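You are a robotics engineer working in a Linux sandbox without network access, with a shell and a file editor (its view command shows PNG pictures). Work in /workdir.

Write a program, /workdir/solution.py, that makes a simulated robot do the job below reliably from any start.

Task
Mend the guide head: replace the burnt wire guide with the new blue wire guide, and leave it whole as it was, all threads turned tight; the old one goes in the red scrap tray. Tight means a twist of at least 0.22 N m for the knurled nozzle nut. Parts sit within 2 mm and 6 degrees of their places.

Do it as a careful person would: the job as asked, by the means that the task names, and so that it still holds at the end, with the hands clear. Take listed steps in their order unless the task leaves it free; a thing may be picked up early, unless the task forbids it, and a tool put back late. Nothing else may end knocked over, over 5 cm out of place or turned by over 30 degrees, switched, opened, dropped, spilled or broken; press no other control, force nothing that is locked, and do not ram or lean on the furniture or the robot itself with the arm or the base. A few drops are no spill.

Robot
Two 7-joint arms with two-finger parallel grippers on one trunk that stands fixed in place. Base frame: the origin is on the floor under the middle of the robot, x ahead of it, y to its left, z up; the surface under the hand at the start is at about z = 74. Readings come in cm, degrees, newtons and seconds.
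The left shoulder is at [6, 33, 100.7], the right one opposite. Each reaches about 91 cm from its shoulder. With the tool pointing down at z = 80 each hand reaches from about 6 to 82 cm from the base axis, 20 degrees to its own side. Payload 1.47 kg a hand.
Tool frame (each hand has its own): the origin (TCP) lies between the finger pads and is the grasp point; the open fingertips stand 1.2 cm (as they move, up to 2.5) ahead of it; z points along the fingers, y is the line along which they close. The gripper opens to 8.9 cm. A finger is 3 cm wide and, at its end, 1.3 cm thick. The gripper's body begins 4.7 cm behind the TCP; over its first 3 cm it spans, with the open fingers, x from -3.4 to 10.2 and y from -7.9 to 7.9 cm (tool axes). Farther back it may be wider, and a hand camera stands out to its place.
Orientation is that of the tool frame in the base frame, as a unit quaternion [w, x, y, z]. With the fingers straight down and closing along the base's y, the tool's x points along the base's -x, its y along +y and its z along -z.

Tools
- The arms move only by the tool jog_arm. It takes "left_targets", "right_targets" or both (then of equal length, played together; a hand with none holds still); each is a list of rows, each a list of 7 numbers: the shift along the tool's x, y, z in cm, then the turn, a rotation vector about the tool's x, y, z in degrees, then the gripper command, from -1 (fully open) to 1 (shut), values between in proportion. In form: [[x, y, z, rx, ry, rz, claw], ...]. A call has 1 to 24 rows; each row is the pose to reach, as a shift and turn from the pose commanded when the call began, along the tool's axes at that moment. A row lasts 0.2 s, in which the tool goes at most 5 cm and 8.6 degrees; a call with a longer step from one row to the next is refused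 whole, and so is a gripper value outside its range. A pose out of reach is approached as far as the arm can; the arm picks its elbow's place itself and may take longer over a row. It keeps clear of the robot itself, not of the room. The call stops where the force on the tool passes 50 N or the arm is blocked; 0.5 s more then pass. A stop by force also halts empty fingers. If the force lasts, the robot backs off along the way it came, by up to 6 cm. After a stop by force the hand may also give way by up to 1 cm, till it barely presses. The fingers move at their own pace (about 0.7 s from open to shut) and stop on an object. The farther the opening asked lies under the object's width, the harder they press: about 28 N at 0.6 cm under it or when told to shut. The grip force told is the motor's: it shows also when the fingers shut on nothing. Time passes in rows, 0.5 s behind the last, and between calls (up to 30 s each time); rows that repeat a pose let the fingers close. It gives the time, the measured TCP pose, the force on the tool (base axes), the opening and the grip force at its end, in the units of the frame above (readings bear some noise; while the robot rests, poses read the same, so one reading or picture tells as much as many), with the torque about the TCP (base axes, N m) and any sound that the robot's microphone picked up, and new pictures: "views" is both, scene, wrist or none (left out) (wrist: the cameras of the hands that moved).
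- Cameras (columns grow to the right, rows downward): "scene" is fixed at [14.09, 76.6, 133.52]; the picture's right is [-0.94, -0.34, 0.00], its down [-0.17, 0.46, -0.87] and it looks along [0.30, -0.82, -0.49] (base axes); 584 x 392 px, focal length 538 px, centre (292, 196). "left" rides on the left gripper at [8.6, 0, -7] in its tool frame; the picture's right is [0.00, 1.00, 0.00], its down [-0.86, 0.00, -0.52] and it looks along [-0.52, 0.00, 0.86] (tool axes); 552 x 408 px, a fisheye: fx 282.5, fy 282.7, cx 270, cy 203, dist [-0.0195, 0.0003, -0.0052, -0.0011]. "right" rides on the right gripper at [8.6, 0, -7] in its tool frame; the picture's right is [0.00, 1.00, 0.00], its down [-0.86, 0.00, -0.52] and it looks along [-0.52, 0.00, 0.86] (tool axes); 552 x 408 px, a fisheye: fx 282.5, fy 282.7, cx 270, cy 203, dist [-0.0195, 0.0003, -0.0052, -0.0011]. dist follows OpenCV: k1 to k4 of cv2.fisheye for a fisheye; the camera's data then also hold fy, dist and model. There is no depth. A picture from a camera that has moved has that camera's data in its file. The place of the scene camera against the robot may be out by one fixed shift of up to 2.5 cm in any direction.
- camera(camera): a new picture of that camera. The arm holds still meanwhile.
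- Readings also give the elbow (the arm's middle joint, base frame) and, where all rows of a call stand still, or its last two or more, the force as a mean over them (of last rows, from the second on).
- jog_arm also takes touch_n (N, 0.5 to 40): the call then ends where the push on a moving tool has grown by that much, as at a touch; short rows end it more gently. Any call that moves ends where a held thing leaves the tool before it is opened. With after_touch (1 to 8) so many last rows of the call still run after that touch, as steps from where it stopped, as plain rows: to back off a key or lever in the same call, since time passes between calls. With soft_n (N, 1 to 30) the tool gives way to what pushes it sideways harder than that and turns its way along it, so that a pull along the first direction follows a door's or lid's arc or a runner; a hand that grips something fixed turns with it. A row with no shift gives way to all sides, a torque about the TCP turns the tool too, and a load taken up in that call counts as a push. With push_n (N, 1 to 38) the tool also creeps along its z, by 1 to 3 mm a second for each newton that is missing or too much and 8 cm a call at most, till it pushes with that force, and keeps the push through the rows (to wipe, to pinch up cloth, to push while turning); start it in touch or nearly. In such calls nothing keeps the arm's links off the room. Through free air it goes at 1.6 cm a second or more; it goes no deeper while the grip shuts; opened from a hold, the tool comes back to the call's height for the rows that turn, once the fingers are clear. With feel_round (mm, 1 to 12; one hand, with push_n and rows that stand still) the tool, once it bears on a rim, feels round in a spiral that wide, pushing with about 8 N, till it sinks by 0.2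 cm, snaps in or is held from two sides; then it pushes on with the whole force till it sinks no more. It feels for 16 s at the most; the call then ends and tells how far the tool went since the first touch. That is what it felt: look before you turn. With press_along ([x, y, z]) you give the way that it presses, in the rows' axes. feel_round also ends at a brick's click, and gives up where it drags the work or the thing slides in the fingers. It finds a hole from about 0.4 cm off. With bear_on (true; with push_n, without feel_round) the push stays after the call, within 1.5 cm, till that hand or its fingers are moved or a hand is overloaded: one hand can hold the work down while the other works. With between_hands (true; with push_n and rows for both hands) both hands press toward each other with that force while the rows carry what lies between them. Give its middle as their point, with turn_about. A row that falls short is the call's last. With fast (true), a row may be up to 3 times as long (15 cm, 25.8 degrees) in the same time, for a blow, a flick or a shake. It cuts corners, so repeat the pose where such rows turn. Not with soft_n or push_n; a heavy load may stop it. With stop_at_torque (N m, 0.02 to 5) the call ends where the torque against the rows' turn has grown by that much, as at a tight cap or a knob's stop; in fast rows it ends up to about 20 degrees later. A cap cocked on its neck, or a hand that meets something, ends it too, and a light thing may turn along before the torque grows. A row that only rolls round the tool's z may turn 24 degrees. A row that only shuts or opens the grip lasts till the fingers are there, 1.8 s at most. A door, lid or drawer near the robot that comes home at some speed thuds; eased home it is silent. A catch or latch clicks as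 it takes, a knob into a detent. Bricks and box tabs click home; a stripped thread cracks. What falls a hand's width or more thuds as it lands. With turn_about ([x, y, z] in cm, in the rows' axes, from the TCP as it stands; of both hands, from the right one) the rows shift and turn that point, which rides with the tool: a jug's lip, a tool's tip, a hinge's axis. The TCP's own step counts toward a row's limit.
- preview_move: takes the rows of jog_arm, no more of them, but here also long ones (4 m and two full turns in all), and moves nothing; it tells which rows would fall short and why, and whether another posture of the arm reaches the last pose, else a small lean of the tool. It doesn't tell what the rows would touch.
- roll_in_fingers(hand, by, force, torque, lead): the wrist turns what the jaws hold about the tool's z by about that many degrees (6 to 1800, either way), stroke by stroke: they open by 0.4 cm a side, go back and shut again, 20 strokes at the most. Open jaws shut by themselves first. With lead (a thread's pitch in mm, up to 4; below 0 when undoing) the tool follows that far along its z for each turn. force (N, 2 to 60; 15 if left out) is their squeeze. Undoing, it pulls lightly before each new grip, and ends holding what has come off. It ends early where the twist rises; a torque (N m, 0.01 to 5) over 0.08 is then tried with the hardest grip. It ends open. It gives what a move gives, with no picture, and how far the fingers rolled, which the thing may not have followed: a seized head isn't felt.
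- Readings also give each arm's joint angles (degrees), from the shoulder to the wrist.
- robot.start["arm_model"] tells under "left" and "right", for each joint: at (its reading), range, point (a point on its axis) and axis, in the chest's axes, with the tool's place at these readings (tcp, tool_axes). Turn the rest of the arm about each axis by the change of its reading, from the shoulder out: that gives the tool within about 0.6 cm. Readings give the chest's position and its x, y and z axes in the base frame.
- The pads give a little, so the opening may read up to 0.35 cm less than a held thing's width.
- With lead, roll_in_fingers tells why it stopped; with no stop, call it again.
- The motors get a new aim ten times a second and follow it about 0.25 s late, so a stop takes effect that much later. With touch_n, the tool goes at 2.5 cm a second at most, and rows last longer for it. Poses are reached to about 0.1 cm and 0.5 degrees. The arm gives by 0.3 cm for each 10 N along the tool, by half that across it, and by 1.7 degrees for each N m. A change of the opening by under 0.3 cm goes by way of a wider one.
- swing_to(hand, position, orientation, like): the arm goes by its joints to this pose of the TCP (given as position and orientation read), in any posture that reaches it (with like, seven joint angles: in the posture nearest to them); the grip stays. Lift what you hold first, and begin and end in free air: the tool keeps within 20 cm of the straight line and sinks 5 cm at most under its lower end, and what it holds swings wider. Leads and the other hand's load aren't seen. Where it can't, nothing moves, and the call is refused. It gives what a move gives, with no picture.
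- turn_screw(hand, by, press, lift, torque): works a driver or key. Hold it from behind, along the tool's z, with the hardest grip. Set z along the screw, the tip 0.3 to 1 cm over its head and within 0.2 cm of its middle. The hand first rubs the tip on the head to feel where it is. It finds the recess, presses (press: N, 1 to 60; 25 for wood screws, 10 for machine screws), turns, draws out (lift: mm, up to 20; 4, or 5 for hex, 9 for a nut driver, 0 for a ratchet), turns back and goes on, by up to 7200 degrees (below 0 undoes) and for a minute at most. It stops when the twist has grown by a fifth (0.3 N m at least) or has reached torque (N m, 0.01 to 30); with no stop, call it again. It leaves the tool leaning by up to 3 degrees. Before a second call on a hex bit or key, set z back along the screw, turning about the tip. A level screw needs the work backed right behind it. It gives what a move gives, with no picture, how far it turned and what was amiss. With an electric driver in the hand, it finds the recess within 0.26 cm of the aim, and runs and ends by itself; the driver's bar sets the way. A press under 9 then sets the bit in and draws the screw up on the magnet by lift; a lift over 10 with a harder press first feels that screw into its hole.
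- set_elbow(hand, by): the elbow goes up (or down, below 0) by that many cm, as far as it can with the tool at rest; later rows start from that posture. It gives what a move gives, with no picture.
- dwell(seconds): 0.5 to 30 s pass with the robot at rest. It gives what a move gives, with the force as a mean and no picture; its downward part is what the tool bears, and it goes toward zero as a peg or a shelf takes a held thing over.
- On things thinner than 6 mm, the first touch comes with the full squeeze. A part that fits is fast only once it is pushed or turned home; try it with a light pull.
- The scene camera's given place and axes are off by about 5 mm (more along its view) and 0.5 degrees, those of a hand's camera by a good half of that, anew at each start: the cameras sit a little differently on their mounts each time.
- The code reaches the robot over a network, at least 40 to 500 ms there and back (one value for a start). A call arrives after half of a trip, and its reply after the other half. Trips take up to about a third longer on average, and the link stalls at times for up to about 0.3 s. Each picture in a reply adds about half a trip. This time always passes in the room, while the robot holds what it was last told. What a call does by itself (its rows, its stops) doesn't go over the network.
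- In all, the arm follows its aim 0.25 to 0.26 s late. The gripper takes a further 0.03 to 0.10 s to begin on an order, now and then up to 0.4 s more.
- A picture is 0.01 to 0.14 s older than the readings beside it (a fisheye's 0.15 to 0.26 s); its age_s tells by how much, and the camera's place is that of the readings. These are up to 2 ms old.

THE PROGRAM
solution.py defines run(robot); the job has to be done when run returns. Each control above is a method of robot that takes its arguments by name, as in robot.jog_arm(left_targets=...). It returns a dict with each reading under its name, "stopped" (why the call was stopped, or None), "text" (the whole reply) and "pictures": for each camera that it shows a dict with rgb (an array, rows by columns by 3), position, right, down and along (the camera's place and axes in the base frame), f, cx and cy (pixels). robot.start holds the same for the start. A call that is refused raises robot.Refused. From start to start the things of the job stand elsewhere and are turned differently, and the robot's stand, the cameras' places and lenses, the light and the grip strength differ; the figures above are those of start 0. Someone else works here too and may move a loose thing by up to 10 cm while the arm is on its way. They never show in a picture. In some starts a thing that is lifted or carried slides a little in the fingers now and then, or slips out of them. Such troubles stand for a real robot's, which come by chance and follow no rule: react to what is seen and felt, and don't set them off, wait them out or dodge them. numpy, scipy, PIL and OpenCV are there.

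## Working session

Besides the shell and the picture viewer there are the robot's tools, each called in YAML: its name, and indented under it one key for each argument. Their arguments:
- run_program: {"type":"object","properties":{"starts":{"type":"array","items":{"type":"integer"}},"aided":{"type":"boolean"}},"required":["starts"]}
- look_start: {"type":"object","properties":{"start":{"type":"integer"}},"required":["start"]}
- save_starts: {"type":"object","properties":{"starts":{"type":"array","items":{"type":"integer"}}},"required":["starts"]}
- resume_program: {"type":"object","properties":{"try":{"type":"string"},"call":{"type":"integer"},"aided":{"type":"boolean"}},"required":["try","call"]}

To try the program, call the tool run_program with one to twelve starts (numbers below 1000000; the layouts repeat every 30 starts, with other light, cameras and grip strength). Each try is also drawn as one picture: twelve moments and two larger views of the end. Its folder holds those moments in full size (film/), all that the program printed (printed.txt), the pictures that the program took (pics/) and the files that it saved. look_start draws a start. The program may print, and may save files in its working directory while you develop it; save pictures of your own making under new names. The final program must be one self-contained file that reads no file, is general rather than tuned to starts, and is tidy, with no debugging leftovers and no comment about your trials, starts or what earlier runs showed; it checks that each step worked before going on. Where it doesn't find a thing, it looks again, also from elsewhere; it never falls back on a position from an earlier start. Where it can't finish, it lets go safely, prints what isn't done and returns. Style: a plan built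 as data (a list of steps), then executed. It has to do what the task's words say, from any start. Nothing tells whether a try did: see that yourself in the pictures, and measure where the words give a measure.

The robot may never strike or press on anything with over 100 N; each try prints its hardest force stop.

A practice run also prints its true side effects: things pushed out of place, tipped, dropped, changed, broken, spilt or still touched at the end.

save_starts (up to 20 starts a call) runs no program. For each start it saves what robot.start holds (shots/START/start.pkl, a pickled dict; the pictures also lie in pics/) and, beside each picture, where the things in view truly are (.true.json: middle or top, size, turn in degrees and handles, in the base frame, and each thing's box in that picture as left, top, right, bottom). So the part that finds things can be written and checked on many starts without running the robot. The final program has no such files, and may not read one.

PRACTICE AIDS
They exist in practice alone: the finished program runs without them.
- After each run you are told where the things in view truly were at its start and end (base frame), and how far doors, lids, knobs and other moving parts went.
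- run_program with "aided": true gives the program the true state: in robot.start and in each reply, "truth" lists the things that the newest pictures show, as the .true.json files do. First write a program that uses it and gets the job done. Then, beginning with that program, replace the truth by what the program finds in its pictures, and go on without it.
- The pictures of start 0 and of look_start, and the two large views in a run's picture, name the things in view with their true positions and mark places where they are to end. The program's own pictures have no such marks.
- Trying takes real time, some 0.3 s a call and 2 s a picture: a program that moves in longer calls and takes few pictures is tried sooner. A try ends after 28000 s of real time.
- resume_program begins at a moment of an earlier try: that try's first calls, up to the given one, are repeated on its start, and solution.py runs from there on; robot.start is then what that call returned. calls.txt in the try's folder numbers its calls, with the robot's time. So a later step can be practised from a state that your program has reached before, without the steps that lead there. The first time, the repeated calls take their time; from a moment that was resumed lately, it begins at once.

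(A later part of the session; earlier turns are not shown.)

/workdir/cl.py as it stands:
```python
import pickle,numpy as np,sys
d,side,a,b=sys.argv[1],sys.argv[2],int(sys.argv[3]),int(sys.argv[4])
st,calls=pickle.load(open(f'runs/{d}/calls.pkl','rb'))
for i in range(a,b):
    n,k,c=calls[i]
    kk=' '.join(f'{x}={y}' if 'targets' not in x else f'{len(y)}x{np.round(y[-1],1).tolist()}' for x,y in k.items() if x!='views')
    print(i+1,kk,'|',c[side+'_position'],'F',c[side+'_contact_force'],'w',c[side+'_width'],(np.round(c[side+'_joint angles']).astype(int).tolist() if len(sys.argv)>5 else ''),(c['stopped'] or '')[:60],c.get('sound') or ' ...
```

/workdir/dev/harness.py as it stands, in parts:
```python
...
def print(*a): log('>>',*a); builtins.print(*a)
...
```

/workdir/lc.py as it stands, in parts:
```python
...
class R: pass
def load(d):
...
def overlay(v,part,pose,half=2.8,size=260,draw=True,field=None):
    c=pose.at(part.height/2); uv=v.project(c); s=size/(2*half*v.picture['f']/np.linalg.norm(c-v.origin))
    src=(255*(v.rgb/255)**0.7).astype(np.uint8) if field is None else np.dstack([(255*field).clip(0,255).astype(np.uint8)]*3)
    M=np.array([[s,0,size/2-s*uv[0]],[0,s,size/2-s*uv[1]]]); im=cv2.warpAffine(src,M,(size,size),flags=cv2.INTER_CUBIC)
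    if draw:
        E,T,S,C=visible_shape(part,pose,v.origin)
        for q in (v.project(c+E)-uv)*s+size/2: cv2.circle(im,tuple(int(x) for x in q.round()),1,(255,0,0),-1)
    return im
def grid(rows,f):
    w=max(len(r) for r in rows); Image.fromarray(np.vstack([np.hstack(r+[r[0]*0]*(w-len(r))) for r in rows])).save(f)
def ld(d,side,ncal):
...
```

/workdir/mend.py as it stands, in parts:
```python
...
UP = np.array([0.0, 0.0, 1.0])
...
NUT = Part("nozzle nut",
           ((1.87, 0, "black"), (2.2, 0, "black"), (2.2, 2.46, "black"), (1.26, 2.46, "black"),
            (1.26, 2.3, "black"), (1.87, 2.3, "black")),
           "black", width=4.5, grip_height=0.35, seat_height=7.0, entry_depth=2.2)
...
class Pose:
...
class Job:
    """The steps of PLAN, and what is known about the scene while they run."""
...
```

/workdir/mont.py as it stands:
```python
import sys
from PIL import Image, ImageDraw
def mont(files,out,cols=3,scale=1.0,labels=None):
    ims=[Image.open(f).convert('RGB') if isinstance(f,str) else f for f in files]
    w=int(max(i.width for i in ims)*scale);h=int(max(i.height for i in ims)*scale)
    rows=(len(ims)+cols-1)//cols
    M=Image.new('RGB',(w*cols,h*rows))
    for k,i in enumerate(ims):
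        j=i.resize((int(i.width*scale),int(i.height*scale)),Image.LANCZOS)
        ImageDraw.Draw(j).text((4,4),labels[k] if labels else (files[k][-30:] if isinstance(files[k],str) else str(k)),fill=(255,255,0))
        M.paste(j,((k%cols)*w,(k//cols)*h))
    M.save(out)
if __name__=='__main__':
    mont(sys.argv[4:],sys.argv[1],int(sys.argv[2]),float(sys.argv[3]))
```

```bash
cd /workdir; grep -v -e short runs/033_start2/out.txt | cut -c1-170 | head -110
```

```text
[0] t 0.00 survey right
    spot 0.78 [32.85  2.89 75.  ] 0
    [19] head [32.98  3.01 75.02] 0.14 moved [0.14 0.12 0.02] n 55 [-0.16 -0.07  0.11  0.02 -0.17  0.04]
    tray [ 31.11 -14.11  75.02] 90.00 [31.0, -14.0, 76.2]
[19] t 37.70 locate right blue wire guide
    [19] free 40 q 0.48 at [50.39 -3.64 76.44] tilt 1 err [-0.01  0.06  0.04] true tilt 0 dt 1.23
    [32] free 25 q 0.70 at [50.42 -3.68 76.53] tilt 0 err [0.02 0.02 0.13] true tilt 0 dt 2.04
[32] t 66.40 unscrew right nozzle nut
  [32] take right [32.98  3.01 84.72] twist 50.00 pitch 0.00 put 0.00 True open 6.10 cost 0.00
    [40] head [33.    3.03 75.02] 0.21 moved [0.02 0.02 0.  ] n 6
    [40] slide nut 2 1.50 q 0.52 moved [0.02 0.02 0.  ] err [-0.    0.03 -0.05] true tilt 0
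    [43] slide nut 2 0.20 q 0.39 moved [ 0.05 -0.04  0.  ] err [ 0.05 -0.02 -0.05] true tilt 0
    hold [-0.02  0.    2.72] w 4.54
[97] t 180.90 set_aside right nozzle nut
  [97] put [44.49  3.01 77.75] twist 215.00 pitch 0.00
   DROP 99 nozzle nut row 13 of 23 [40.35  3.01 90.79]
>> set aside nozzle nut: the part left the fingers
[101] t 192.40 recover right 
[104] t 197.60 survey right
    spot 0.84 [32.78  2.81 75.02] 0
    [115] head [32.97  3.   75.02] 0.20 moved [0.19 0.19 0.  ] n 32
    tray [ 31.1  -14.12  75.02] 90.00 [31.0, -14.0, 76.2]
[115] t 219.50 set_aside right nozzle nut
[115] t 219.50 locate right nozzle nut
    [115] free 40 q 0.26 at [38.46  4.14 81.15] tilt 103 err [-2.34  1.44  4.85] true tilt 0 dt 1.80
    [127] free 25 q 0.42 at [37.79  3.19 81.6 ] tilt 76 err [-3.01  0.49  5.3 ] true tilt 0 dt 2.69
    [127] free 25 q 0.44 at [37.69  2.63 81.19] tilt 103 err [-3.11 -0.07  4.89] true tilt 0 dt 2.37
  [127] take right [39.71  2.62 82.25] twist 226.77 pitch 33 put -62.00 True open 6.00 cost 3.37
    [134] slide nut 2 1.50 q 0.17 moved [-0.02 -0.19  0.  ] err [-3.13 -0.26  4.89] true tilt 0
    [137] slide nut 2 0.20 q 0.04 moved [-0.35  0.18  0.  ] err [-3.46  0.1   4.89] true tilt 0
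>> set aside nozzle nut: the fingers did not close on the part
[145] t 279.00 recover right 
[148] t 284.80 survey right
    spot 0.80 [32.77  2.8  75.02] 0
    [159] head [32.97  3.01 75.02] 0.19 moved [0.2  0.21 0.  ] n 32
    tray [ 31.1  -14.12  75.02] 90.00 [31.0, -14.0, 76.2]
[159] t 306.80 set_aside right nozzle nut
[159] t 306.80 locate right nozzle nut
    [159] free 40 q 0.28 at [37.1   3.5  79.71] tilt 91 err [-3.7   0.8   3.41] true tilt 0 dt 2.04
    [171] free 25 q 0.37 at [37.4   2.46 80.68] tilt 101 err [-3.4  -0.24  4.38] true tilt 0 dt 2.74
    [171] free 25 q 0.35 at [37.4   2.46 80.71] tilt 79 err [-3.4  -0.24  4.41] true tilt 0 dt 2.59
  [171] take right [38.53  2.47 82.46] twist 47.01 pitch 0 put -62.00 True open 5.99 cost 3.71
    [181] slide nut 2 1.50 q 0.24 moved [ 0.57 -0.35  0.  ] err [-2.83 -0.6   4.41] true tilt 0
    [184] slide nut 2 0.20 q 0.02 moved [-0.26  0.06  0.  ] err [-3.66 -0.19  4.41] true tilt 0
>> set aside nozzle nut: the fingers did not close on the part
[190] t 373.70 recover right 
[193] t 379.20 survey right
    spot 0.86 [32.77  2.81 75.02] 0
    [203] head [32.99  3.   75.02] 0.19 moved [0.21 0.19 0.  ] n 32
    tray [ 31.11 -14.12  75.02] 90.00 [31.0, -14.0, 76.2]
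[203] t 395.80 set_aside right nozzle nut
[203] t 395.80 locate right nozzle nut
    [203] free 40 q 0.32 at [38.38  3.8  81.47] tilt 99 err [-2.42  1.1   5.17] true tilt 0 dt 1.67
    [215] free 25 q 0.40 at [37.77  3.22 81.88] tilt 103 err [-3.03  0.52  5.58] true tilt 0 dt 3.65
    [215] free 25 q 0.42 at [37.71  2.94 81.61] tilt 78 err [-3.09  0.24  5.31] true tilt 0 dt 2.37
  [215] take right [37.03  2.94 83.35] twist 49.76 pitch 0 put -62.00 True open 5.99 cost 1.01
    [225] slide nut 2 1.50 q 0.15 moved [ 0.95 -0.79  0.  ] err [-2.15 -0.55  5.31] true tilt 0
    [230] slide nut 2 0.20 q 0.07 moved [-0.35  0.16  0.  ] err [-3.44  0.39  5.31] true tilt 0
>> set aside nozzle nut: the fingers did not close on the part
[238] t 466.00 recover right 
[241] t 471.60 survey right
    spot 0.83 [32.79  2.8  75.02] 0
    [251] head [32.97  3.01 75.02] 0.21 moved [0.18 0.2  0.  ] n 32
    tray [ 31.1  -14.12  75.02] 90.00 [31.0, -14.0, 76.2]
[251] t 488.10 set_aside right nozzle nut
[251] t 488.10 locate right nozzle nut
    [251] free 40 q 0.30 at [38.37  3.92 81.49] tilt 98 err [-2.43  1.22  5.19] true tilt 0 dt 1.57
    [263] free 25 q 0.40 at [37.74  2.97 81.42] tilt 104 err [-3.06  0.27  5.12] true tilt 0 dt 2.83
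    [263] free 25 q 0.44 at [37.67  2.79 81.15] tilt 103 err [-3.13  0.09  4.85] true tilt 0 dt 2.37
  [263] take right [39.7   2.8  82.22] twist 226.35 pitch 33 put -62.00 True open 6.00 cost 3.33
    [274] slide nut 2 1.50 q 0.16 moved [ 0.34 -0.2   0.  ] err [-2.78 -0.11  4.85] true tilt 0
    [277] slide nut 2 0.20 q 0.05 moved [0.05 0.08 0.  ] err [-3.08  0.17  4.85] true tilt 0
>> set aside nozzle nut: the fingers did not close on the part
[285] t 561.10 recover right 
[288] t 566.50 survey right
    spot 0.84 [32.77  2.81 75.02] 0
    [299] head [32.97  3.   75.02] 0.19 moved [0.2 0.2 0. ] n 31
    tray [ 31.1  -14.12  75.02] 90.00 [31.0, -14.0, 76.2]
[299] t 588.30 set_aside right nozzle nut
[299] t 588.30 locate right nozzle nut
    [299] free 40 q 0.24 at [38.45  4.15 81.14] tilt 103 err [-2.35  1.45  4.84] true tilt 0 dt 1.88
    [299] free 40 q 0.74 at [40.85  2.72 76.3 ] tilt 1 err [0.05 0.02 0.  ] true tilt 0 dt 2.39
    [311] free 25 q 0.66 at [40.85  2.7  76.32] tilt 0 err [0.05 0.   0.02] true tilt 0 dt 3.00
  [311] take right [40.85  2.7  77.72] twist 230.00 pitch 0 put 0.00 True open 6.10 cost -0.55
    [319] slide nut 2 1.50 q 0.49 moved [-0.05  0.02  0.  ] err [-0.01  0.02 -0.05] true tilt 0
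    [322] slide nut 2 0.20 q 0.25 moved [-0.02  0.06  0.  ] err [-0.02  0.08 -0.05] true tilt 0
    hold [-0.02  0.    2.63] w 4.61
  [329] put [44.5   3.   77.65] twist 229.98 pitch 0.00
[338] t 667.00 set_aside right jet nozzle
  [338] take right [32.97  3.   86.93] twist 50.00 pitch 0 put 0.00 True open 4.00 cost -3.00
    [346] head [33.01  3.01 75.02] 0.18 moved [0.04 0.   0.  ] n 8
    [346] slide nozzle 2 1.50 q 0.75 moved [0.19 0.03 0.  ] err [0.06 0.03 0.02] true tilt 0
    [349] slide nozzle 2 0.20 q 0.67 moved [0. 0. 0.] err [0.06 0.03 0.02] true tilt 0
    hold [-0.01  0.    3.07] w 2.42
  [356] put [32.97 16.01 78.09] twist 110.01 pitch 0.00
   DROP 358 jet nozzle row 4 of 11 [33.02 12.35 88.72]
>> set aside jet nozzle: the part left the fingers
[360] t 706.70 recover right 
[363] t 712.30 survey right
    spot 0.82 [32.77  2.8  75.02] 0
    [373] head [32.97  3.01 75.02] 0.20 moved [0.2 0.2 0. ] n 32
    tray [ 31.1  -14.12  75.02] 90.00 [31.0, -14.0, 76.2]
[373] t 730.00 set_aside right jet nozzle
[373] t 730.00 locate right jet nozzle
    [373] free 40 q 0.56 at [31.72 14.12 76.28] tilt 40 err [ 0.12 -0.08  0.08] true tilt 108 dt 1.42
    [386] free 25 q 0.97 at [31.63 14.24 76.3 ] tilt 109 err [0.03 0.04 0.1 ] true tilt 108 dt 2.26
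[386] t 757.80 set_aside right retaining ring
  [386] take right [32.97  3.01 85.5 ] twist 50.00 pitch 0 put 0.00 True open 4.80 cost -2.00
    [396] head [33.01  3.02 75.02] 0.21 moved [0.04 0.01 0.  ] n 8
    [396] slide ring 2 1.50 q 0.76 moved [0.07 0.03 0.  ] err [0.04 0.04 0.07] true tilt 0
```

```bash
cd /workdir; ls runs/033_start17 runs/033_start17/film | head -40; ls shots | head -40; python3 cl.py 033_start17 left 381 470 j | cut -c1-230 | head -60
```

```text
runs/033_start17:
calls.pkl
calls.txt
film
film.png
out.txt
pics
printed.txt
solution.py

runs/033_start17/film:
00_0s.png
01_37s.png
02_90s.png
03_129s.png
04_192s.png
05_302s.png
06_418s.png
07_658s.png
08_770s.png
09_902s.png
10_1112s.png
11_1274s.png
0
1
10
11
12
13
14
15
16
17
18
19
2
20
21
22
23
24
25
26
27
28
29
3
4
5
6
7
8
9
382 9x[-0.0, -0.0, -2.5, -0.3, -0.0, 0.0, -1.0] touch_n=7 | [32.97, -2.15, 101.47] F [-0.8, 0.1, 0.5] w 8.88 [-13, -15, 60, 116, 13, 71, 109]  
383 4x[0.0, -0.0, -6.5, 0.4, -0.1, -0.0, -1.0] | [32.93, -2.14, 108.2] F [-0.5, 0.3, -0.7] w 8.88 [-13, -14, 58, 105, 12, 83, 110]  
384 hand=left position=[32.93, -2.14, 108.2] orientation=[0.0, 0.8316381759140822, 0.5553178768618008, 0.0] like=[-52.53477571993259, 0.0, 0.0, 100.0, 0.0, 80.0, 120.0] | [32.93, -2.16, 108.18] F [0.4, 0.4, 0.0] w 8.88 [-5, -12, 5
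385 2x[0.0, 0.0, 0.0, -0.1, -0.0, 0.0, -1.0] | [32.93, -2.16, 108.17] F [0.2, -0.1, -0.6] w 8.88 [-5, -12, 52, 106, 9, 82, 112]  
386 12x[-25.4, 3.6, -0.1, 0.1, -0.2, 28.7, -1.0] | [26.54, -26.96, 108.21] F [0.6, 0.2, -0.7] w 8.88 [55, 48, 49, 35, -35, 106, 120]  
387 22x[-1.2, 3.3, 10.2, -0.0, 0.1, -0.1, -1.0] touch_n=4 | [27.39, -29.43, 100.92] F [1.2, 0.4, 0.2] w 8.88 [52, 51, 48, 45, -35, 94, 122]  
388 22x[-1.1, 3.3, 10.3, -0.0, 0.1, -0.1, -1.0] touch_n=4 | [27.37, -29.43, 100.95] F [-0.7, -0.3, -0.2] w 8.88 [52, 51, 48, 45, -35, 94, 122]  
389 22x[-1.1, 3.3, 10.3, -0.0, 0.1, -0.1, -1.0] touch_n=4 | [27.37, -29.43, 100.95] F [-0.7, -0.6, 0.0] w 8.88 [52, 51, 48, 45, -35, 94, 122]  
390 22x[-1.1, 3.3, 10.3, -0.0, 0.1, -0.1, -1.0] touch_n=4 | [27.37, -29.43, 100.95] F [0.1, -1.0, 0.0] w 8.88 [52, 51, 48, 45, -35, 94, 122]  
391 22x[-1.1, 3.3, 10.3, -0.0, 0.1, -0.1, -1.0] touch_n=4 | [27.37, -29.43, 100.94] F [0.4, -0.2, -0.2] w 8.88 [52, 51, 48, 45, -35, 94, 122]  
392 22x[-1.1, 3.3, 10.3, -0.0, 0.1, -0.1, -1.0] touch_n=4 | [27.37, -29.43, 100.94] F [0.7, 0.3, 0.6] w 8.88 [52, 51, 48, 45, -35, 94, 122]  
393 22x[-1.1, 3.3, 10.3, -0.0, 0.1, -0.1, -1.0] touch_n=4 | [27.37, -29.43, 100.95] F [-0.4, 0.2, -0.2] w 8.88 [52, 51, 48, 45, -35, 94, 122]  
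394 22x[-1.1, 3.3, 10.3, -0.0, 0.1, -0.1, -1.0] touch_n=4 | [27.37, -29.43, 100.95] F [-0.1, -0.8, 0.9] w 8.88 [52, 51, 48, 45, -35, 94, 122]  
395 22x[-1.1, 3.3, 10.3, -0.0, 0.1, -0.1, -1.0] touch_n=4 | [27.37, -29.43, 100.95] F [0.2, -0.1, -0.1] w 8.88 [52, 51, 48, 45, -35, 94, 122]  
396 22x[-1.1, 3.3, 10.3, -0.0, 0.1, -0.1, -1.0] touch_n=4 | [27.37, -29.43, 100.95] F [-0.2, 0.3, 0.1] w 8.88 [52, 51, 48, 45, -35, 94, 122]  
397 22x[-1.1, 3.3, 10.3, -0.0, 0.1, -0.1, -1.0] touch_n=4 | [27.37, -29.43, 100.94] F [0.6, 0.1, -0.8] w 8.88 [52, 51, 48, 45, -35, 94, 122]  
398 22x[-1.1, 3.3, 10.3, -0.0, 0.1, -0.1, -1.0] touch_n=4 | [27.37, -29.43, 100.95] F [0.6, 0.2, 0.7] w 8.88 [52, 51, 48, 45, -35, 94, 122]  
399 22x[-1.1, 3.3, 10.3, -0.0, 0.1, -0.1, -1.0] touch_n=4 | [27.37, -29.43, 100.95] F [0.3, 0.1, 0.1] w 8.88 [52, 51, 48, 45, -35, 94, 122]  
400 22x[-1.1, 3.3, 10.3, -0.0, 0.1, -0.1, -1.0] touch_n=4 | [27.37, -29.43, 100.95] F [0.1, -0.5, 0.9] w 8.88 [52, 51, 48, 45, -35, 94, 122]  
401 22x[-1.1, 3.3, 10.3, -0.0, 0.1, -0.1, -1.0] touch_n=4 | [27.37, -29.43, 100.94] F [0.2, -0.1, -0.7] w 8.88 [52, 51, 48, 45, -35, 94, 122]  
402 22x[-1.1, 3.3, 10.3, -0.0, 0.1, -0.1, -1.0] touch_n=4 | [27.37, -29.43, 100.95] F [0.4, 0.0, 0.6] w 8.88 [52, 51, 48, 45, -35, 94, 122]  
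403 22x[-1.1, 3.3, 10.3, -0.0, 0.1, -0.1, -1.0] touch_n=4 | [27.37, -29.43, 100.95] F [0.5, -0.4, -0.7] w 8.88 [52, 51, 48, 45, -35, 94, 122]  
404 22x[-1.1, 3.3, 10.3, -0.0, 0.1, -0.1, -1.0] touch_n=4 | [27.37, -29.43, 100.95] F [-0.1, -0.2, -0.4] w 8.88 [52, 51, 48, 45, -35, 94, 122]  
405 22x[-1.1, 3.3, 10.3, -0.0, 0.1, -0.1, -1.0] touch_n=4 | [27.37, -29.43, 100.95] F [0.0, 0.3, -0.4] w 8.88 [52, 51, 48, 45, -35, 94, 122]  
406 22x[-1.1, 3.3, 10.3, -0.0, 0.1, -0.1, -1.0] touch_n=4 | [27.37, -29.43, 100.95] F [-0.3, -0.4, 0.9] w 8.88 [52, 51, 48, 45, -35, 94, 122]  
407 1x[0.0, 0.0, 0.0, 0.0, 0.0, 0.0, -1.0] | [27.37, -29.43, 100.95] F [0.0, 0.3, 0.5] w 8.88 [52, 51, 48, 45, -35, 94, 122]  
408 2x[0.0, 0.0, 0.0, -0.1, -0.0, 0.0, -1.0] | [27.34, -29.38, 100.87] F [-1.0, 0.3, 0.4] w 8.88 [51, 50, 48, 46, -35, 94, 122]  
409 16x[-0.4, 1.1, -0.1, 0.2, 0.2, 119.9, -1.0] | [27.32, -29.37, 100.88] F [0.9, 0.1, 0.4] w 8.88 [50, 50, 48, 48, -35, 93, 122]  
410 22x[-1.1, 3.3, 10.3, 0.4, -0.2, 74.7, -1.0] touch_n=4 | [27.33, -29.37, 100.85] F [0.3, -0.5, 0.7] w 8.88 [50, 50, 48, 48, -35, 93, 122]  
411 22x[-1.1, 3.3, 10.3, 0.4, -0.2, 74.7, -1.0] touch_n=4 | [27.33, -29.37, 100.86] F [0.1, 0.3, -0.5] w 8.88 [50, 50, 48, 48, -35, 93, 122]  
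412 22x[-1.1, 3.3, 10.3, 0.4, -0.2, 74.7, -1.0] touch_n=4 | [27.33, -29.37, 100.86] F [-0.5, -0.5, 0.8] w 8.88 [50, 50, 48, 48, -35, 93, 122]  
413 22x[-1.1, 3.3, 10.3, 0.4, -0.2, 74.7, -1.0] touch_n=4 | [27.33, -29.37, 100.86] F [0.4, -0.3, -0.3] w 8.88 [50, 50, 48, 48, -35, 93, 122]  
414 22x[-1.1, 3.3, 10.3, 0.4, -0.2, 74.7, -1.0] touch_n=4 | [27.33, -29.37, 100.86] F [0.1, 0.0, -0.1] w 8.88 [50, 50, 48, 48, -35, 93, 122]  
415 22x[-1.1, 3.3, 10.3, 0.4, -0.2, 74.7, -1.0] touch_n=4 | [27.33, -29.37, 100.86] F [-0.1, -0.4, -0.2] w 8.88 [50, 50, 48, 48, -35, 93, 122]  
416 22x[-1.1, 3.3, 10.3, 0.4, -0.2, 74.7, -1.0] touch_n=4 | [27.33, -29.37, 100.86] F [0.3, 0.4, 0.9] w 8.88 [50, 50, 48, 48, -35, 93, 122]  
417 22x[-1.1, 3.3, 10.3, 0.4, -0.2, 74.7, -1.0] touch_n=4 | [27.33, -29.37, 100.86] F [-0.2, -1.0, -0.4] w 8.88 [50, 50, 48, 48, -35, 93, 122]  
418 22x[-1.1, 3.3, 10.3, 0.4, -0.2, 74.7, -1.0] touch_n=4 | [27.33, -29.37, 100.86] F [0.1, 0.6, -0.4] w 8.88 [50, 50, 48, 48, -35, 93, 122]  
419 22x[-1.1, 3.3, 10.3, 0.4, -0.2, 74.7, -1.0] touch_n=4 | [27.33, -29.37, 100.86] F [-0.6, -0.2, 0.3] w 8.88 [50, 50, 48, 48, -35, 93, 122]  
420 22x[-1.1, 3.3, 10.3, 0.4, -0.2, 74.7, -1.0] touch_n=4 | [27.33, -29.37, 100.86] F [-0.1, 0.4, 1.1] w 8.88 [50, 50, 48, 48, -35, 93, 122]  
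421 22x[-1.1, 3.3, 10.3, 0.4, -0.2, 74.7, -1.0] touch_n=4 | [27.33, -29.37, 100.86] F [0.0, -0.1, 0.0] w 8.88 [50, 50, 48, 48, -35, 93, 122]  
422 22x[-1.1, 3.3, 10.3, 0.4, -0.2, 74.7, -1.0] touch_n=4 | [27.33, -29.37, 100.86] F [-0.8, -0.2, -1.1] w 8.88 [50, 50, 48, 48, -35, 93, 122]  
423 22x[-1.1, 3.3, 10.3, 0.4, -0.2, 74.7, -1.0] touch_n=4 | [27.33, -29.37, 100.86] F [-0.4, -0.8, 0.7] w 8.88 [50, 50, 48, 48, -35, 93, 122]  
424 22x[-1.1, 3.3, 10.3, 0.4, -0.2, 74.7, -1.0] touch_n=4 | [27.33, -29.37, 100.86] F [-0.3, 0.0, 0.9] w 8.88 [50, 50, 48, 48, -35, 93, 122]  
425 22x[-1.1, 3.3, 10.3, 0.4, -0.2, 74.7, -1.0] touch_n=4 | [27.33, -29.37, 100.86] F [-0.7, -0.1, -0.3] w 8.88 [50, 50, 48, 48, -35, 93, 122]  
426 22x[-1.1, 3.3, 10.3, 0.4, -0.2, 74.7, -1.0] touch_n=4 | [27.33, -29.37, 100.86] F [1.0, 0.0, -0.3] w 8.88 [50, 50, 48, 48, -35, 93, 122]  
427 22x[-1.1, 3.3, 10.3, 0.4, -0.2, 74.7, -1.0] touch_n=4 | [27.33, -29.37, 100.86] F [-0.3, 0.1, -0.4] w 8.88 [50, 50, 48, 48, -35, 93, 122]  
428 22x[-1.1, 3.3, 10.3, 0.4, -0.2, 74.7, -1.0] touch_n=4 | [27.33, -29.37, 100.86] F [0.6, 0.9, -0.7] w 8.88 [50, 50, 48, 48, -35, 93, 122]  
429 22x[-1.1, 3.3, 10.3, 0.4, -0.2, 74.7, -1.0] touch_n=4 | [27.33, -29.37, 100.86] F [0.2, 0.3, 0.1] w 8.88 [50, 50, 48, 48, -35, 93, 122]  
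430 1x[0.0, 0.0, 0.0, 0.0, 0.0, 0.0, -1.0] | [27.33, -29.37, 100.86] F [0.0, 0.0, 0.0] w 8.88 [50, 50, 48, 48, -35, 93, 122]  
431 2x[0.0, 0.0, 0.0, 0.4, -0.0, -0.0, -1.0] | [27.26, -29.47, 100.84] F [0.2, -0.2, -0.6] w 8.88 [83, 46, -26, 46, 19, 91, 102]  
432 23x[-0.3, 1.1, -0.0, 0.4, 0.2, 175.2, -1.0] | [27.33, -29.45, 100.84] F [0.0, 0.1, 0.0] w 8.88 [83, 46, -26, 47, 19, 91, 102]  
433 23x[-0.3, 1.1, -0.0, 0.4, 0.2, 175.2, -1.0] | [27.33, -29.45, 100.84] F [-0.2, -0.4, 0.4] w 8.88 [83, 46, -26, 46, 19, 91, 102]  
434 23x[-0.3, 1.1, -0.0, 0.4, 0.2, 175.2, -1.0] | [27.33, -29.45, 100.84] F [0.1, -0.6, 0.2] w 8.88 [83, 46, -26, 46, 19, 91, 102]  
435 23x[-0.3, 1.1, -0.0, 0.4, 0.2, 175.2, -1.0] | [27.33, -29.45, 100.84] F [-0.9, -0.7, 0.8] w 8.88 [83, 46, -26, 46, 19, 91, 102]  
436 23x[-0.3, 1.1, -0.0, 0.4, 0.2, 175.2, -1.0] | [27.33, -29.45, 100.84] F [-1.1, -0.8, -0.1] w 8.88 [83, 46, -26, 46, 19, 91, 102]  
437 23x[-0.3, 1.1, -0.0, 0.4, 0.2, 175.2, -1.0] | [27.33, -29.45, 100.84] F [0.6, -0.1, 1.1] w 8.88 [83, 46, -26, 46, 19, 91, 102]  
438 22x[-1.1, 3.5, 7.3, 0.4, 0.2, 175.2, -1.0] touch_n=4 | [27.33, -29.45, 100.84] F [0.1, 0.2, -0.7] w 8.88 [83, 46, -26, 46, 19, 91, 102]  
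439 22x[-1.1, 3.5, 7.3, 0.4, 0.2, 175.2, -1.0] touch_n=4 | [27.33, -29.45, 100.84] F [-0.3, -0.1, -0.5] w 8.88 [83, 46, -26, 46, 19, 91, 102]  
440 22x[-1.1, 3.5, 7.3, 0.4, 0.2, 175.2, -1.0] touch_n=4 | [27.34, -29.45, 100.84] F [0.1, -0.2, -0.6] w 8.88 [83, 46, -26, 46, 19, 91, 102]  
441 22x[-1.1, 3.5, 7.3, 0.4, 0.2, 175.2, -1.0] touch_n=4 | [27.33, -29.45, 100.84] F [0.2, -0.2, 0.2] w 8.88 [83, 46, -26, 46, 19, 91, 102]  
```

View /workdir/start0/pics/000_scene.png

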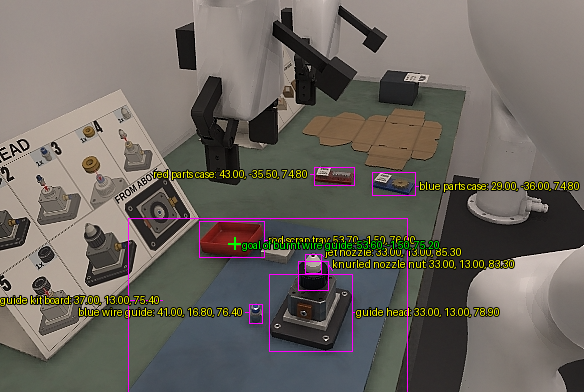

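```bash
cd /workdir; grep -v -e short -e slide runs/033_start5/out.txt | cut -c1-150 | tail -60 | head -40; ls runs/033_start5/film; grep -n "calls\|^" runs/033_start5/printed.txt | head -20
```

```text
    [1357] free 25 q 0.41 at [37.6   6.51 76.16] tilt 104 err [19.2  17.91  0.86] true tilt 180 dt 2.31
    [1357] free 40 q 0.33 at [37.06  7.69 76.97] tilt 85 err [18.66 19.09  1.67] true tilt 180 dt 1.45
    [1369] free 25 q 0.41 at [37.61  8.62 76.12] tilt 104 err [19.21 20.02  0.82] true tilt 180 dt 2.64
    [1369] free 25 q 0.40 at [37.36  9.36 75.12] tilt 104 err [18.96 20.76 -0.18] true tilt 180 dt 2.35
    [1369] free 25 q 0.41 at [37.12  9.2  74.13] tilt 103 err [18.72 20.6  -1.17] true tilt 180 dt 2.29
    [1369] free 40 q 0.29 at [60.44 18.01 78.6 ] tilt 48 err [42.04 29.41  3.3 ] true tilt 180 dt 1.47
    [1383] free 25 q 0.22 at [61.34 18.39 77.97] tilt 64 err [42.94 29.79  2.67] true tilt 180 dt 2.69
    [1383] free 25 q 0.23 at [61.78 18.57 77.42] tilt 69 err [43.38 29.97  2.12] true tilt 180 dt 2.35
    [1383] free 40 q 0.36 at [37.72  6.99 79.47] tilt 91 err [19.32 18.39  4.17] true tilt 180 dt 1.51
    [1395] free 25 q 0.44 at [38.2   7.95 78.31] tilt 105 err [19.8  19.35  3.01] true tilt 180 dt 3.42
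    [1395] free 25 q 0.32 at [37.48  8.8  77.11] tilt 99 err [19.08 20.2   1.81] true tilt 180 dt 2.61
    [1395] free 25 q 0.47 at [37.5   9.23 75.8 ] tilt 105 err [19.1  20.63  0.5 ] true tilt 180 dt 2.92
    [1395] free 40 q 0.30 at [35.76  2.66 77.04] tilt 78 err [17.36 14.06  1.74] true tilt 180 dt 1.87
    [1408] free 25 q 0.24 at [35.4   1.73 77.34] tilt 107 err [17.   13.13  2.04] true tilt 180 dt 3.81
    [1408] free 25 q 0.24 at [35.41  1.72 77.34] tilt 107 err [17.01 13.12  2.04] true tilt 180 dt 2.84
    [1408] free 40 q 0.40 at [37.73  8.07 80.22] tilt 91 err [19.33 19.47  4.92] true tilt 180 dt 1.57
    [1421] free 25 q 0.30 at [37.81  8.32 79.29] tilt 81 err [19.41 19.72  3.99] true tilt 180 dt 2.86
    [1421] free 25 q 0.31 at [37.61  8.83 78.15] tilt 82 err [19.21 20.23  2.85] true tilt 180 dt 2.64
    [1421] free 25 q 0.31 at [37.46  9.6  76.82] tilt 80 err [19.06 21.    1.52] true tilt 180 dt 2.38
    [1431] free 40 q 0.52 at [33.99 13.25 75.89] tilt 72 err [15.59 24.65  0.59] true tilt 180 dt 1.76
    [1444] free 25 q 0.31 at [33.92 13.35 76.22] tilt 121 err [15.52 24.75  0.92] true tilt 180 dt 2.81
    [1444] free 40 q 0.44 at [33.14 14.77 78.74] tilt 67 err [14.74 26.17  3.44] true tilt 180 dt 1.47
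    [1457] free 25 q 0.32 at [34.04 14.19 77.63] tilt 121 err [15.64 25.59  2.33] true tilt 180 dt 2.76
    [1457] free 25 q 0.32 at [35.13 13.84 76.62] tilt 67 err [16.73 25.24  1.32] true tilt 180 dt 2.39
    [1457] free 25 q 0.24 at [35.84 12.99 75.47] tilt 98 err [17.44 24.39  0.17] true tilt 180 dt 2.38
    [1457] free 40 q 0.32 at [24.16 -3.01 76.16] tilt 94 err [5.76 8.39 0.86] true tilt 180 dt 1.55
    [1472] free 25 q 0.10 at [23.42 -2.73 75.35] tilt 74 err [5.02 8.67 0.05] true tilt 180 dt 2.76
    [1472] free 25 q 0.10 at [23.4  -2.76 75.29] tilt 74 err [ 5.    8.64 -0.01] true tilt 180 dt 2.38
    [1472] free 40 q 0.52 at [34.1  13.03 75.37] tilt 72 err [15.7  24.43  0.07] true tilt 180 dt 1.50
    [1489] free 25 q 0.27 at [34.78 13.   74.58] tilt 112 err [16.38 24.4  -0.72] true tilt 180 dt 2.73
    [1489] free 25 q 0.25 at [36.2  12.96 74.91] tilt 101 err [17.8  24.36 -0.39] true tilt 180 dt 2.59
    [1489] free 25 q 0.25 at [36.16 13.09 74.8 ] tilt 68 err [17.76 24.49 -0.5 ] true tilt 180 dt 2.57
    [1489] free 40 q 0.29 at [36.02 12.62 75.15] tilt 120 err [17.62 24.02 -0.15] true tilt 180 dt 1.50
    [1502] free 25 q 0.33 at [37.1  11.12 74.21] tilt 77 err [18.7  22.52 -1.09] true tilt 180 dt 2.87
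    [1502] free 25 q 0.40 at [37.04 10.35 73.87] tilt 104 err [18.64 21.75 -1.43] true tilt 180 dt 2.40
    [1502] free 25 q 0.40 at [37.04 10.38 73.88] tilt 104 err [18.64 21.78 -1.42] true tilt 180 dt 2.38
    [1502] free 40 q 0.17 at [28.64  8.88 76.4 ] tilt 97 err [10.24 20.28  1.1 ] true tilt 180 dt 1.49
    [1512] free 40 q 0.54 at [ 18.38 -11.44  75.39] tilt 179 err [-0.02 -0.04  0.09] true tilt 180 dt 1.85
    [1526] free 25 q 0.59 at [ 18.35 -11.45  75.31] tilt 179 err [-0.05 -0.05  0.01] true tilt 180 dt 2.80
>> fit nozzle nut: the fingers cannot get at the nozzle nut
00_0s.png
01_72s.png
02_155s.png
03_321s.png
04_629s.png
05_863s.png
06_1065s.png
07_1457s.png
08_2002s.png
09_2465s.png
10_2879s.png
11_3245s.png
1:set aside nozzle nut: the part left the fingers
2:scrap burnt wire guide: the part left the fingers
3:fit blue wire guide: the blue wire guide is not where it was
4:fit blue wire guide: the part left the fingers
5:fit nozzle nut: the fingers cannot get at the nozzle nut
6:fit nozzle nut: the fingers cannot get at the nozzle nut
7:fit nozzle nut: the fingers cannot get at the nozzle nut
8:fit nozzle nut: the fingers cannot get at the nozzle nut
9:fit nozzle nut: the fingers cannot get at the nozzle nut
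10:fit nozzle nut: the fingers cannot get at the nozzle nut
11:fit nozzle nut: the fingers cannot get at the nozzle nut
12:fit nozzle nut: the fingers cannot get at the nozzle nut
13:Not done: fit nozzle nut; tighten nozzle nut
```

```bash
cd /workdir; cat > t18.py <<'E'
from lc import *
arm,head,views,near=ld('033_start2','right',115)
print(head)
ims=[]
for v in near(127)+views[:2]:
    ims.append(overlay(v,NUT,Pose(np.array([37.7,2.63,81.19])-1.23*np.array([0.97,0,-0.22]),np.array([0.97,0,-0.22])),half=7,size=300))
grid([ims[:3],ims[3:]],'pics/a.png')
E
python3 t18.py
```

```text
Head(foot=array([32.97,  3.  , 75.02]), yaw=0.2)
```

View /workdir/pics/a.png

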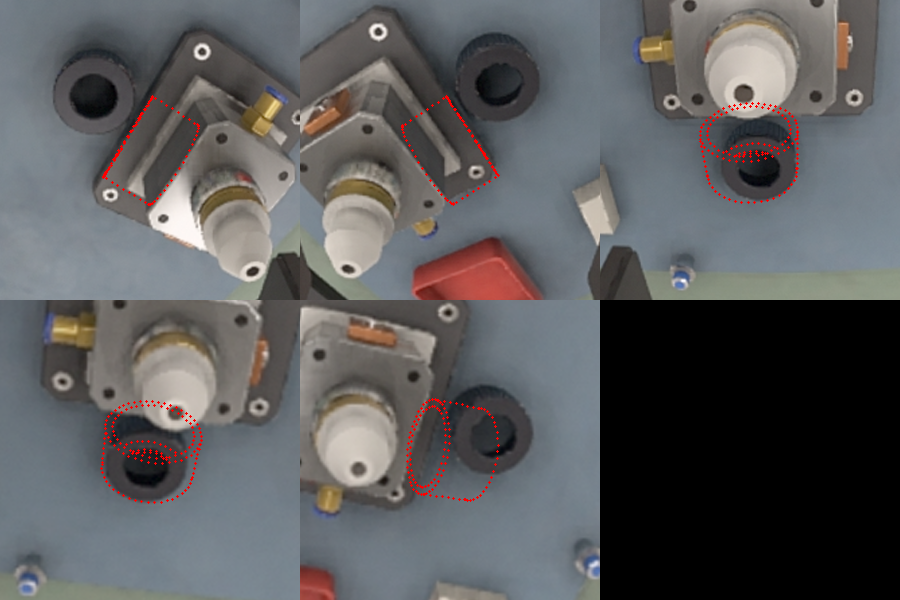

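```bash
cd /workdir; grep -n "\] head.*\]$\|survey\|free 25.*tilt 17" runs/033_start5/out.txt | cut -c1-140 | tail -24; cat > t19.py <<'E'
from lc import *
import sys
arm,head,views,near=ld('033_start5',sys.argv[1],int(sys.argv[2]))
print(head)
ims=[]
for v in near(int(sys.argv[3])):
    ims.append(overlay(v,NUT,Pose(np.array([18.35,-11.45,75.31+1.23]),-UP),half=9,size=400))
grid([ims],'pics/b.png')
E
```

```text
19:[101] t 177.90 survey right
65:    [278] free 25 q 0.63 at [ 18.35 -11.45  75.28] tilt 179 err [-0.05 -0.05 -0.02] true tilt 180 dt 2.78
89:[355] t 702.20 survey right
108:[420] t 810.90 survey right
130:[506] t 977.90 survey right
146:    [553] free 25 q 0.57 at [47.15 12.2  76.39] tilt 179 err [ 0.05  0.   -0.01] true tilt 180 dt 2.02
207:[762] t 3.00 survey left
209:    [779] head [32.99  8.03 74.96] 0.05 moved [-0.1  -0.   -0.07] n 54 [-0.22 -0.17 -0.12  0.11 -0.35  0.18]
219:[807] t 1435.50 survey right
221:    [824] head [32.99  8.03 74.97] 0.03 moved [0.09 0.2  0.02] n 53 [-0.01 -0.05  0.03  0.05 -0.03  0.04]
264:[979] t 1531.30 survey left
266:    [996] head [32.99  8.03 74.99] 0.10 moved [0.2  0.2  0.02] n 54 [ 0.02  0.03 -0.02 -0.01  0.04  0.09]
278:    [1035] free 25 q 0.58 at [ 18.32 -11.41  75.34] tilt 179 err [-0.08 -0.01  0.04] true tilt 180 dt 2.86
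281:[1037] t 1928.00 survey right
283:    [1057] head [33.    8.02 75.05] 0.03 moved [0.21 0.19 0.06] n 51 [ 0.03 -0.01 -0.03  0.08  0.03  0.01]
360:[1267] t 2055.90 survey left
362:    [1296] head [32.98  8.03 75.  ] 0.03 moved [ 0.09  0.1  -0.05] n 54 [ 0.04  0.01  0.01 -0.01  0.08 -0.06]
371:    [1323] free 25 q 0.58 at [ 18.32 -11.42  75.34] tilt 179 err [-0.08 -0.02  0.04] true tilt 180 dt 2.61
374:[1324] t 2525.50 survey right
376:    [1344] head [32.99  8.03 74.95] 0.09 moved [ 0.    0.1  -0.04] n 51 [-0.02 -0.05  0.05  0.03 -0.05  0.01]
420:    [1526] free 25 q 0.59 at [ 18.35 -11.45  75.31] tilt 179 err [-0.05 -0.05  0.01] true tilt 180 dt 2.80
423:[1527] t 2647.30 survey left
425:    [1544] head [32.99  8.02 74.97] 0.25 moved [0.1  0.19 0.02] n 55 [-0.04 -0.05  0.    0.08 -0.13  0.18]
439:    [1597] free 25 q 0.57 at [ 18.32 -11.42  75.3 ] tilt 179 err [-0.08 -0.02  0.  ] true tilt 180 dt 2.77
```

```bash
cd /workdir; python3 t19.py right 1344 1526; sed -n 19,70p runs/033_start5/out.txt | cut -c1-150 | grep -v short | (head -8; echo; tail -8); grep DROP runs/033_start5/out.txt
```

```text
Head(foot=array([32.99,  8.03, 74.95]), yaw=0.09)
[101] t 177.90 survey right
    spot 0.75 [32.79  7.81 75.03] 0
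    [112] head [32.99  8.03 75.03] 0.04 moved [0.2  0.22 0.  ] n 30
    tray [ 42.65 -15.09  75.03] 53.13 [42.6, -14.9, 76.2]
[112] t 198.40 set_aside right nozzle nut
[112] t 198.40 locate right nozzle nut
    [112] free 40 q 0.28 at [37.73  6.85 76.69] tilt 91 err [19.33 18.25  1.39] true tilt 180 dt 1.57
    [124] free 25 q 0.35 at [37.21  7.95 75.59] tilt 100 err [18.81 19.35  0.29] true tilt 180 dt 3.71

    [254] free 25 q 0.26 at [63.01 12.11 77.34] tilt 88 err [44.61 23.51  2.04] true tilt 180 dt 2.39
    [264] free 40 q 0.54 at [ 18.33 -11.43  75.35] tilt 179 err [-0.07 -0.03  0.05] true tilt 180 dt 1.81
    [278] free 25 q 0.63 at [ 18.35 -11.45  75.28] tilt 179 err [-0.05 -0.05 -0.02] true tilt 180 dt 2.78
[278] t 577.40 set_aside right jet nozzle
  [278] take right [32.99  8.03 86.94] twist 50.00 pitch 0 put 0.00 True open 4.00 cost -3.00
    [284] head [33.    8.03 75.03] -0.04 moved [0.01 0.   0.  ] n 8
    [284] slide nozzle 2 1.50 q 0.78 moved [0.05 0.03 0.  ] err [ 0.04 -0.04  0.03] true tilt 0
    [287] slide nozzle 2 0.20 q 0.65 moved [ 0.05 -0.02  0.  ] err [ 0.09 -0.06  0.03] true tilt 0
   DROP 96 nozzle nut row 6 of 23 [32.89  4.97 90.88]
   DROP 350 burnt wire guide row 4 of 11 [38.32 -4.79 88.71]
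   DROP 501 blue wire guide row 0 of 7 [41.87 10.82 89.83]
```

View /workdir/pics/b.png

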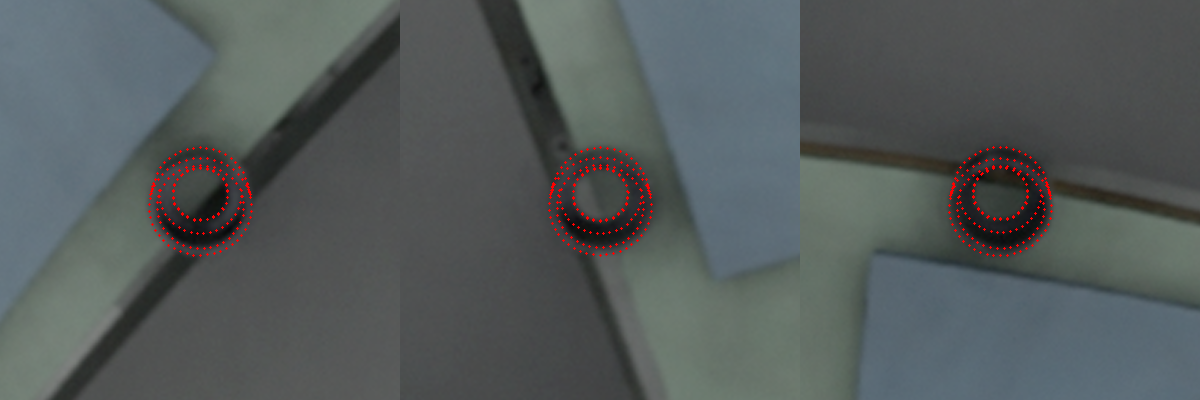

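View /workdir/runs/033_start5/film/06_1065s.png

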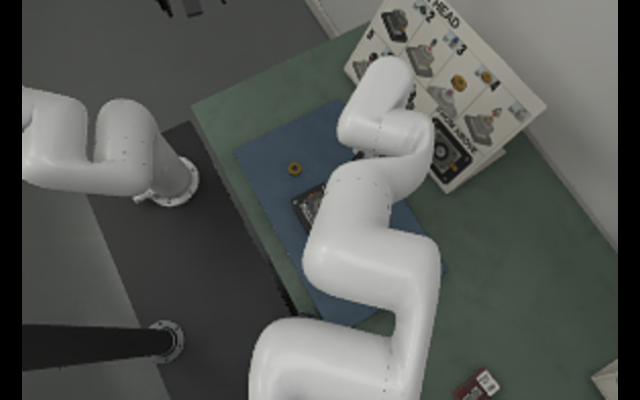

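```bash
cd /workdir; cat > t20.py <<'E'
from lc import *
import json,glob
for s in range(30):
    st=pickle.load(open(f'shots/{s}/start.pkl','rb')); r=R(); r.start=st
    j=Job(r); T={}
    for f in glob.glob(f'shots/{s}/pics/*.true.json'):
        d=json.load(open(f)); d=d if isinstance(d,list) else d.get('things',d)
        for t in d:
            if isinstance(t,dict) and 'centre' in t: T[t['name']]=t['centre']
    g=j.arm.sign
    print(s,j.arm.side,' '.join(f"{k}:({T[k][0]:.0f},{g*T[k][1]:.0f})" for k in('guide head','red scrap tray','blue wire guide') if k in T), 'idle start',j.idle_arm.position)
E
python3 t20.py; cat bench.py | head -50
```

```text
0 left guide head:(33,13) red scrap tray:(54,-2) blue wire guide:(41,17) idle start [ 38.78  -5.48 106.06]
1 right guide head:(33,-8) red scrap tray:(34,6) blue wire guide:(52,5) idle start [ 41.22  21.08 105.75]
2 right guide head:(33,-3) red scrap tray:(31,14) blue wire guide:(50,4) idle start [ 43.11  16.82 105.64]
3 left blue wire guide:(69,3) idle start [ 36.65 -13.76 114.82]
4 left guide head:(38,8) red scrap tray:(58,-7) blue wire guide:(48,-1) idle start [ 36.01 -15.4  110.93]
5 right guide head:(33,-8) red scrap tray:(43,15) blue wire guide:(46,-8) idle start [ 35.73  15.99 113.09]
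6 left guide head:(38,3) red scrap tray:(36,-11) blue wire guide:(53,-1) idle start [ 37.3  -11.89 113.6 ]
7 left guide head:(43,13) red scrap tray:(45,-2) blue wire guide:(59,-3) idle start [ 38.2   -8.57 107.25]
8 right guide head:(33,-8) red scrap tray:(35,9) blue wire guide:(44,-8) idle start [ 38.54  25.61 110.77]
9 right guide head:(33,-8) red scrap tray:(53,5) blue wire guide:(34,8) idle start [ 41.88  19.77 107.53]
10 right guide head:(33,-8) red scrap tray:(31,9) blue wire guide:(38,6) idle start [ 34.98  17.58 114.71]
11 right guide head:(33,-8) red scrap tray:(34,9) blue wire guide:(47,11) idle start [ 34.45  18.59 114.36]
12 left guide head:(33,13) red scrap tray:(42,-8) blue wire guide:(38,3) idle start [ 38.55  -6.93 113.32]
13 right guide head:(33,-3) red scrap tray:(31,14) blue wire guide:(49,10) idle start [ 42.83  17.56 106.42]
14 left guide head:(38,8) red scrap tray:(47,-16) blue wire guide:(46,6) idle start [ 35.94 -15.6  112.17]
15 right guide head:(33,-8) red scrap tray:(35,5) blue wire guide:(38,13) idle start [ 36.1   15.19 110.46]
16 left guide head:(38,13) red scrap tray:(38,-2) blue wire guide:(37,22) idle start [ 46.27  -1.22 111.1 ]
17 left guide head:(33,-2) red scrap tray:(40,-23) blue wire guide:(41,2) idle start [ 39.17 -24.6  108.53]
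18 left guide head:(33,18) red scrap tray:(47,17) blue wire guide:(25,16) idle start [ 39.1    2.29 111.71]
19 left guide head:(38,3) red scrap tray:(36,-14) blue wire guide:(46,-17) idle start [ 41.46 -20.56 107.42]
20 left guide head:(53,8) red scrap tray:(51,-9) blue wire guide:(67,3) idle start [ 45.15 -10.23 104.37]
21 left guide head:(38,18) red scrap tray:(48,-5) blue wire guide:(46,11) idle start [ 39.06  -2.84 107.17]
22 left guide head:(38,3) red scrap tray:(46,-18) blue wire guide:(56,-8) idle start [ 40.44 -22.55 108.09]
23 left guide head:(38,8) red scrap tray:(40,-10) blue wire guide:(30,10) idle start [ 38.    -9.49 111.34]
24 left guide head:(53,8) red scrap tray:(51,-9) blue wire guide:(56,-1) idle start [ 36.98 -12.89 115.3 ]
25 left guide head:(33,18) red scrap tray:(37,1) blue wire guide:(48,9) idle start [ 31.93  -2.64 113.77]
26 right guide head:(33,-3) red scrap tray:(52,7) blue wire guide:(41,6) idle start [ 36.65  13.75 113.19]
27 left guide head:(38,-2) red scrap tray:(52,-25) blue wire guide:(54,-11) idle start [ 36.38 -28.61 110.18]
28 right guide head:(33,2) red scrap tray:(54,17) blue wire guide:(42,5) idle start [ 45.58   8.02 104.56]
29 left guide head:(38,18) red scrap tray:(36,1) blue wire guide:(53,5) idle start [ 46.18  -2.93 110.51]
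import os; os.environ['OMP_NUM_THREADS']='1'; os.environ['OPENBLAS_NUM_THREADS']='1'
from lc import *
import mend,sys,time,functools
from multiprocessing import Pool
cv2.setNumThreads(1)
B=pickle.load(open('bench.pkl','rb'))
L=functools.lru_cache(2)(load)
def one(i):
    b=B[i]; V=[L(b['d']).view(k) for k in b['ids']]; p=KEYS[b['part']]; rng=np.random.default_rng(i)
    st=b['c']+rng.uniform(-1,1,3)*(0.5 if b['near'] else 0.8) if b['true'] else b['at']
    if not b['near']: V=Job.clearest(p,st,V)
    t=time.time(); q,pose=free_fit(p,st,V,*((20,8) if b['near'] else (40,2)))
    return q,np.linalg.norm(pose.at(p.height/2)-b['c']),abs(pose.tilt-b['tilt']),np.mean([rate(p,pose,v,np.zeros((1,3)),None,0) for v in V],0).ravel(),time.time()-t,pose
if __name__=='__main__':
    exec(sys.argv[1],mend.__dict__)
    sel=eval(sys.argv[2]) if len(sys.argv)>2 else (lambda i,b: b['true'] and (b['tilt']>0 or i%3==0) or not b['true'] and (b['q']>0.115))
    I=[i for i,b in enumerate(B) if sel(i,b)]
    with Pool(2) as P: R=P.map(one,I,chunksize=4)
    pickle.dump(dict(zip(I,R)),open('benchres.pkl','wb'))
    for near in (1,0):
        for i,r in sorted(zip(I,R),key=lambda x:(B[x[0]]['part'],B[x[0]]['tilt'])):
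            b=B[i]
            if b['near']==near and b['true']: print('near' if near else 'far ',i,b['part'][:5],b['tilt'],'q %.2f err %.2f %.0f'%r[:3],r[3],'BAD' if r[1]>(0.22 if near else 0.6) or (near and r[2]>6) else '')
        print('false',[(i,round(r[0],2),r[3].round(2).tolist()) for i,r in sorted(zip(I,R),key=lambda x:-x[1][0]) if B[i]['near']==near and not B[i]['true']][:6])
    print('time',np.mean([r[4] for r in R]))
```

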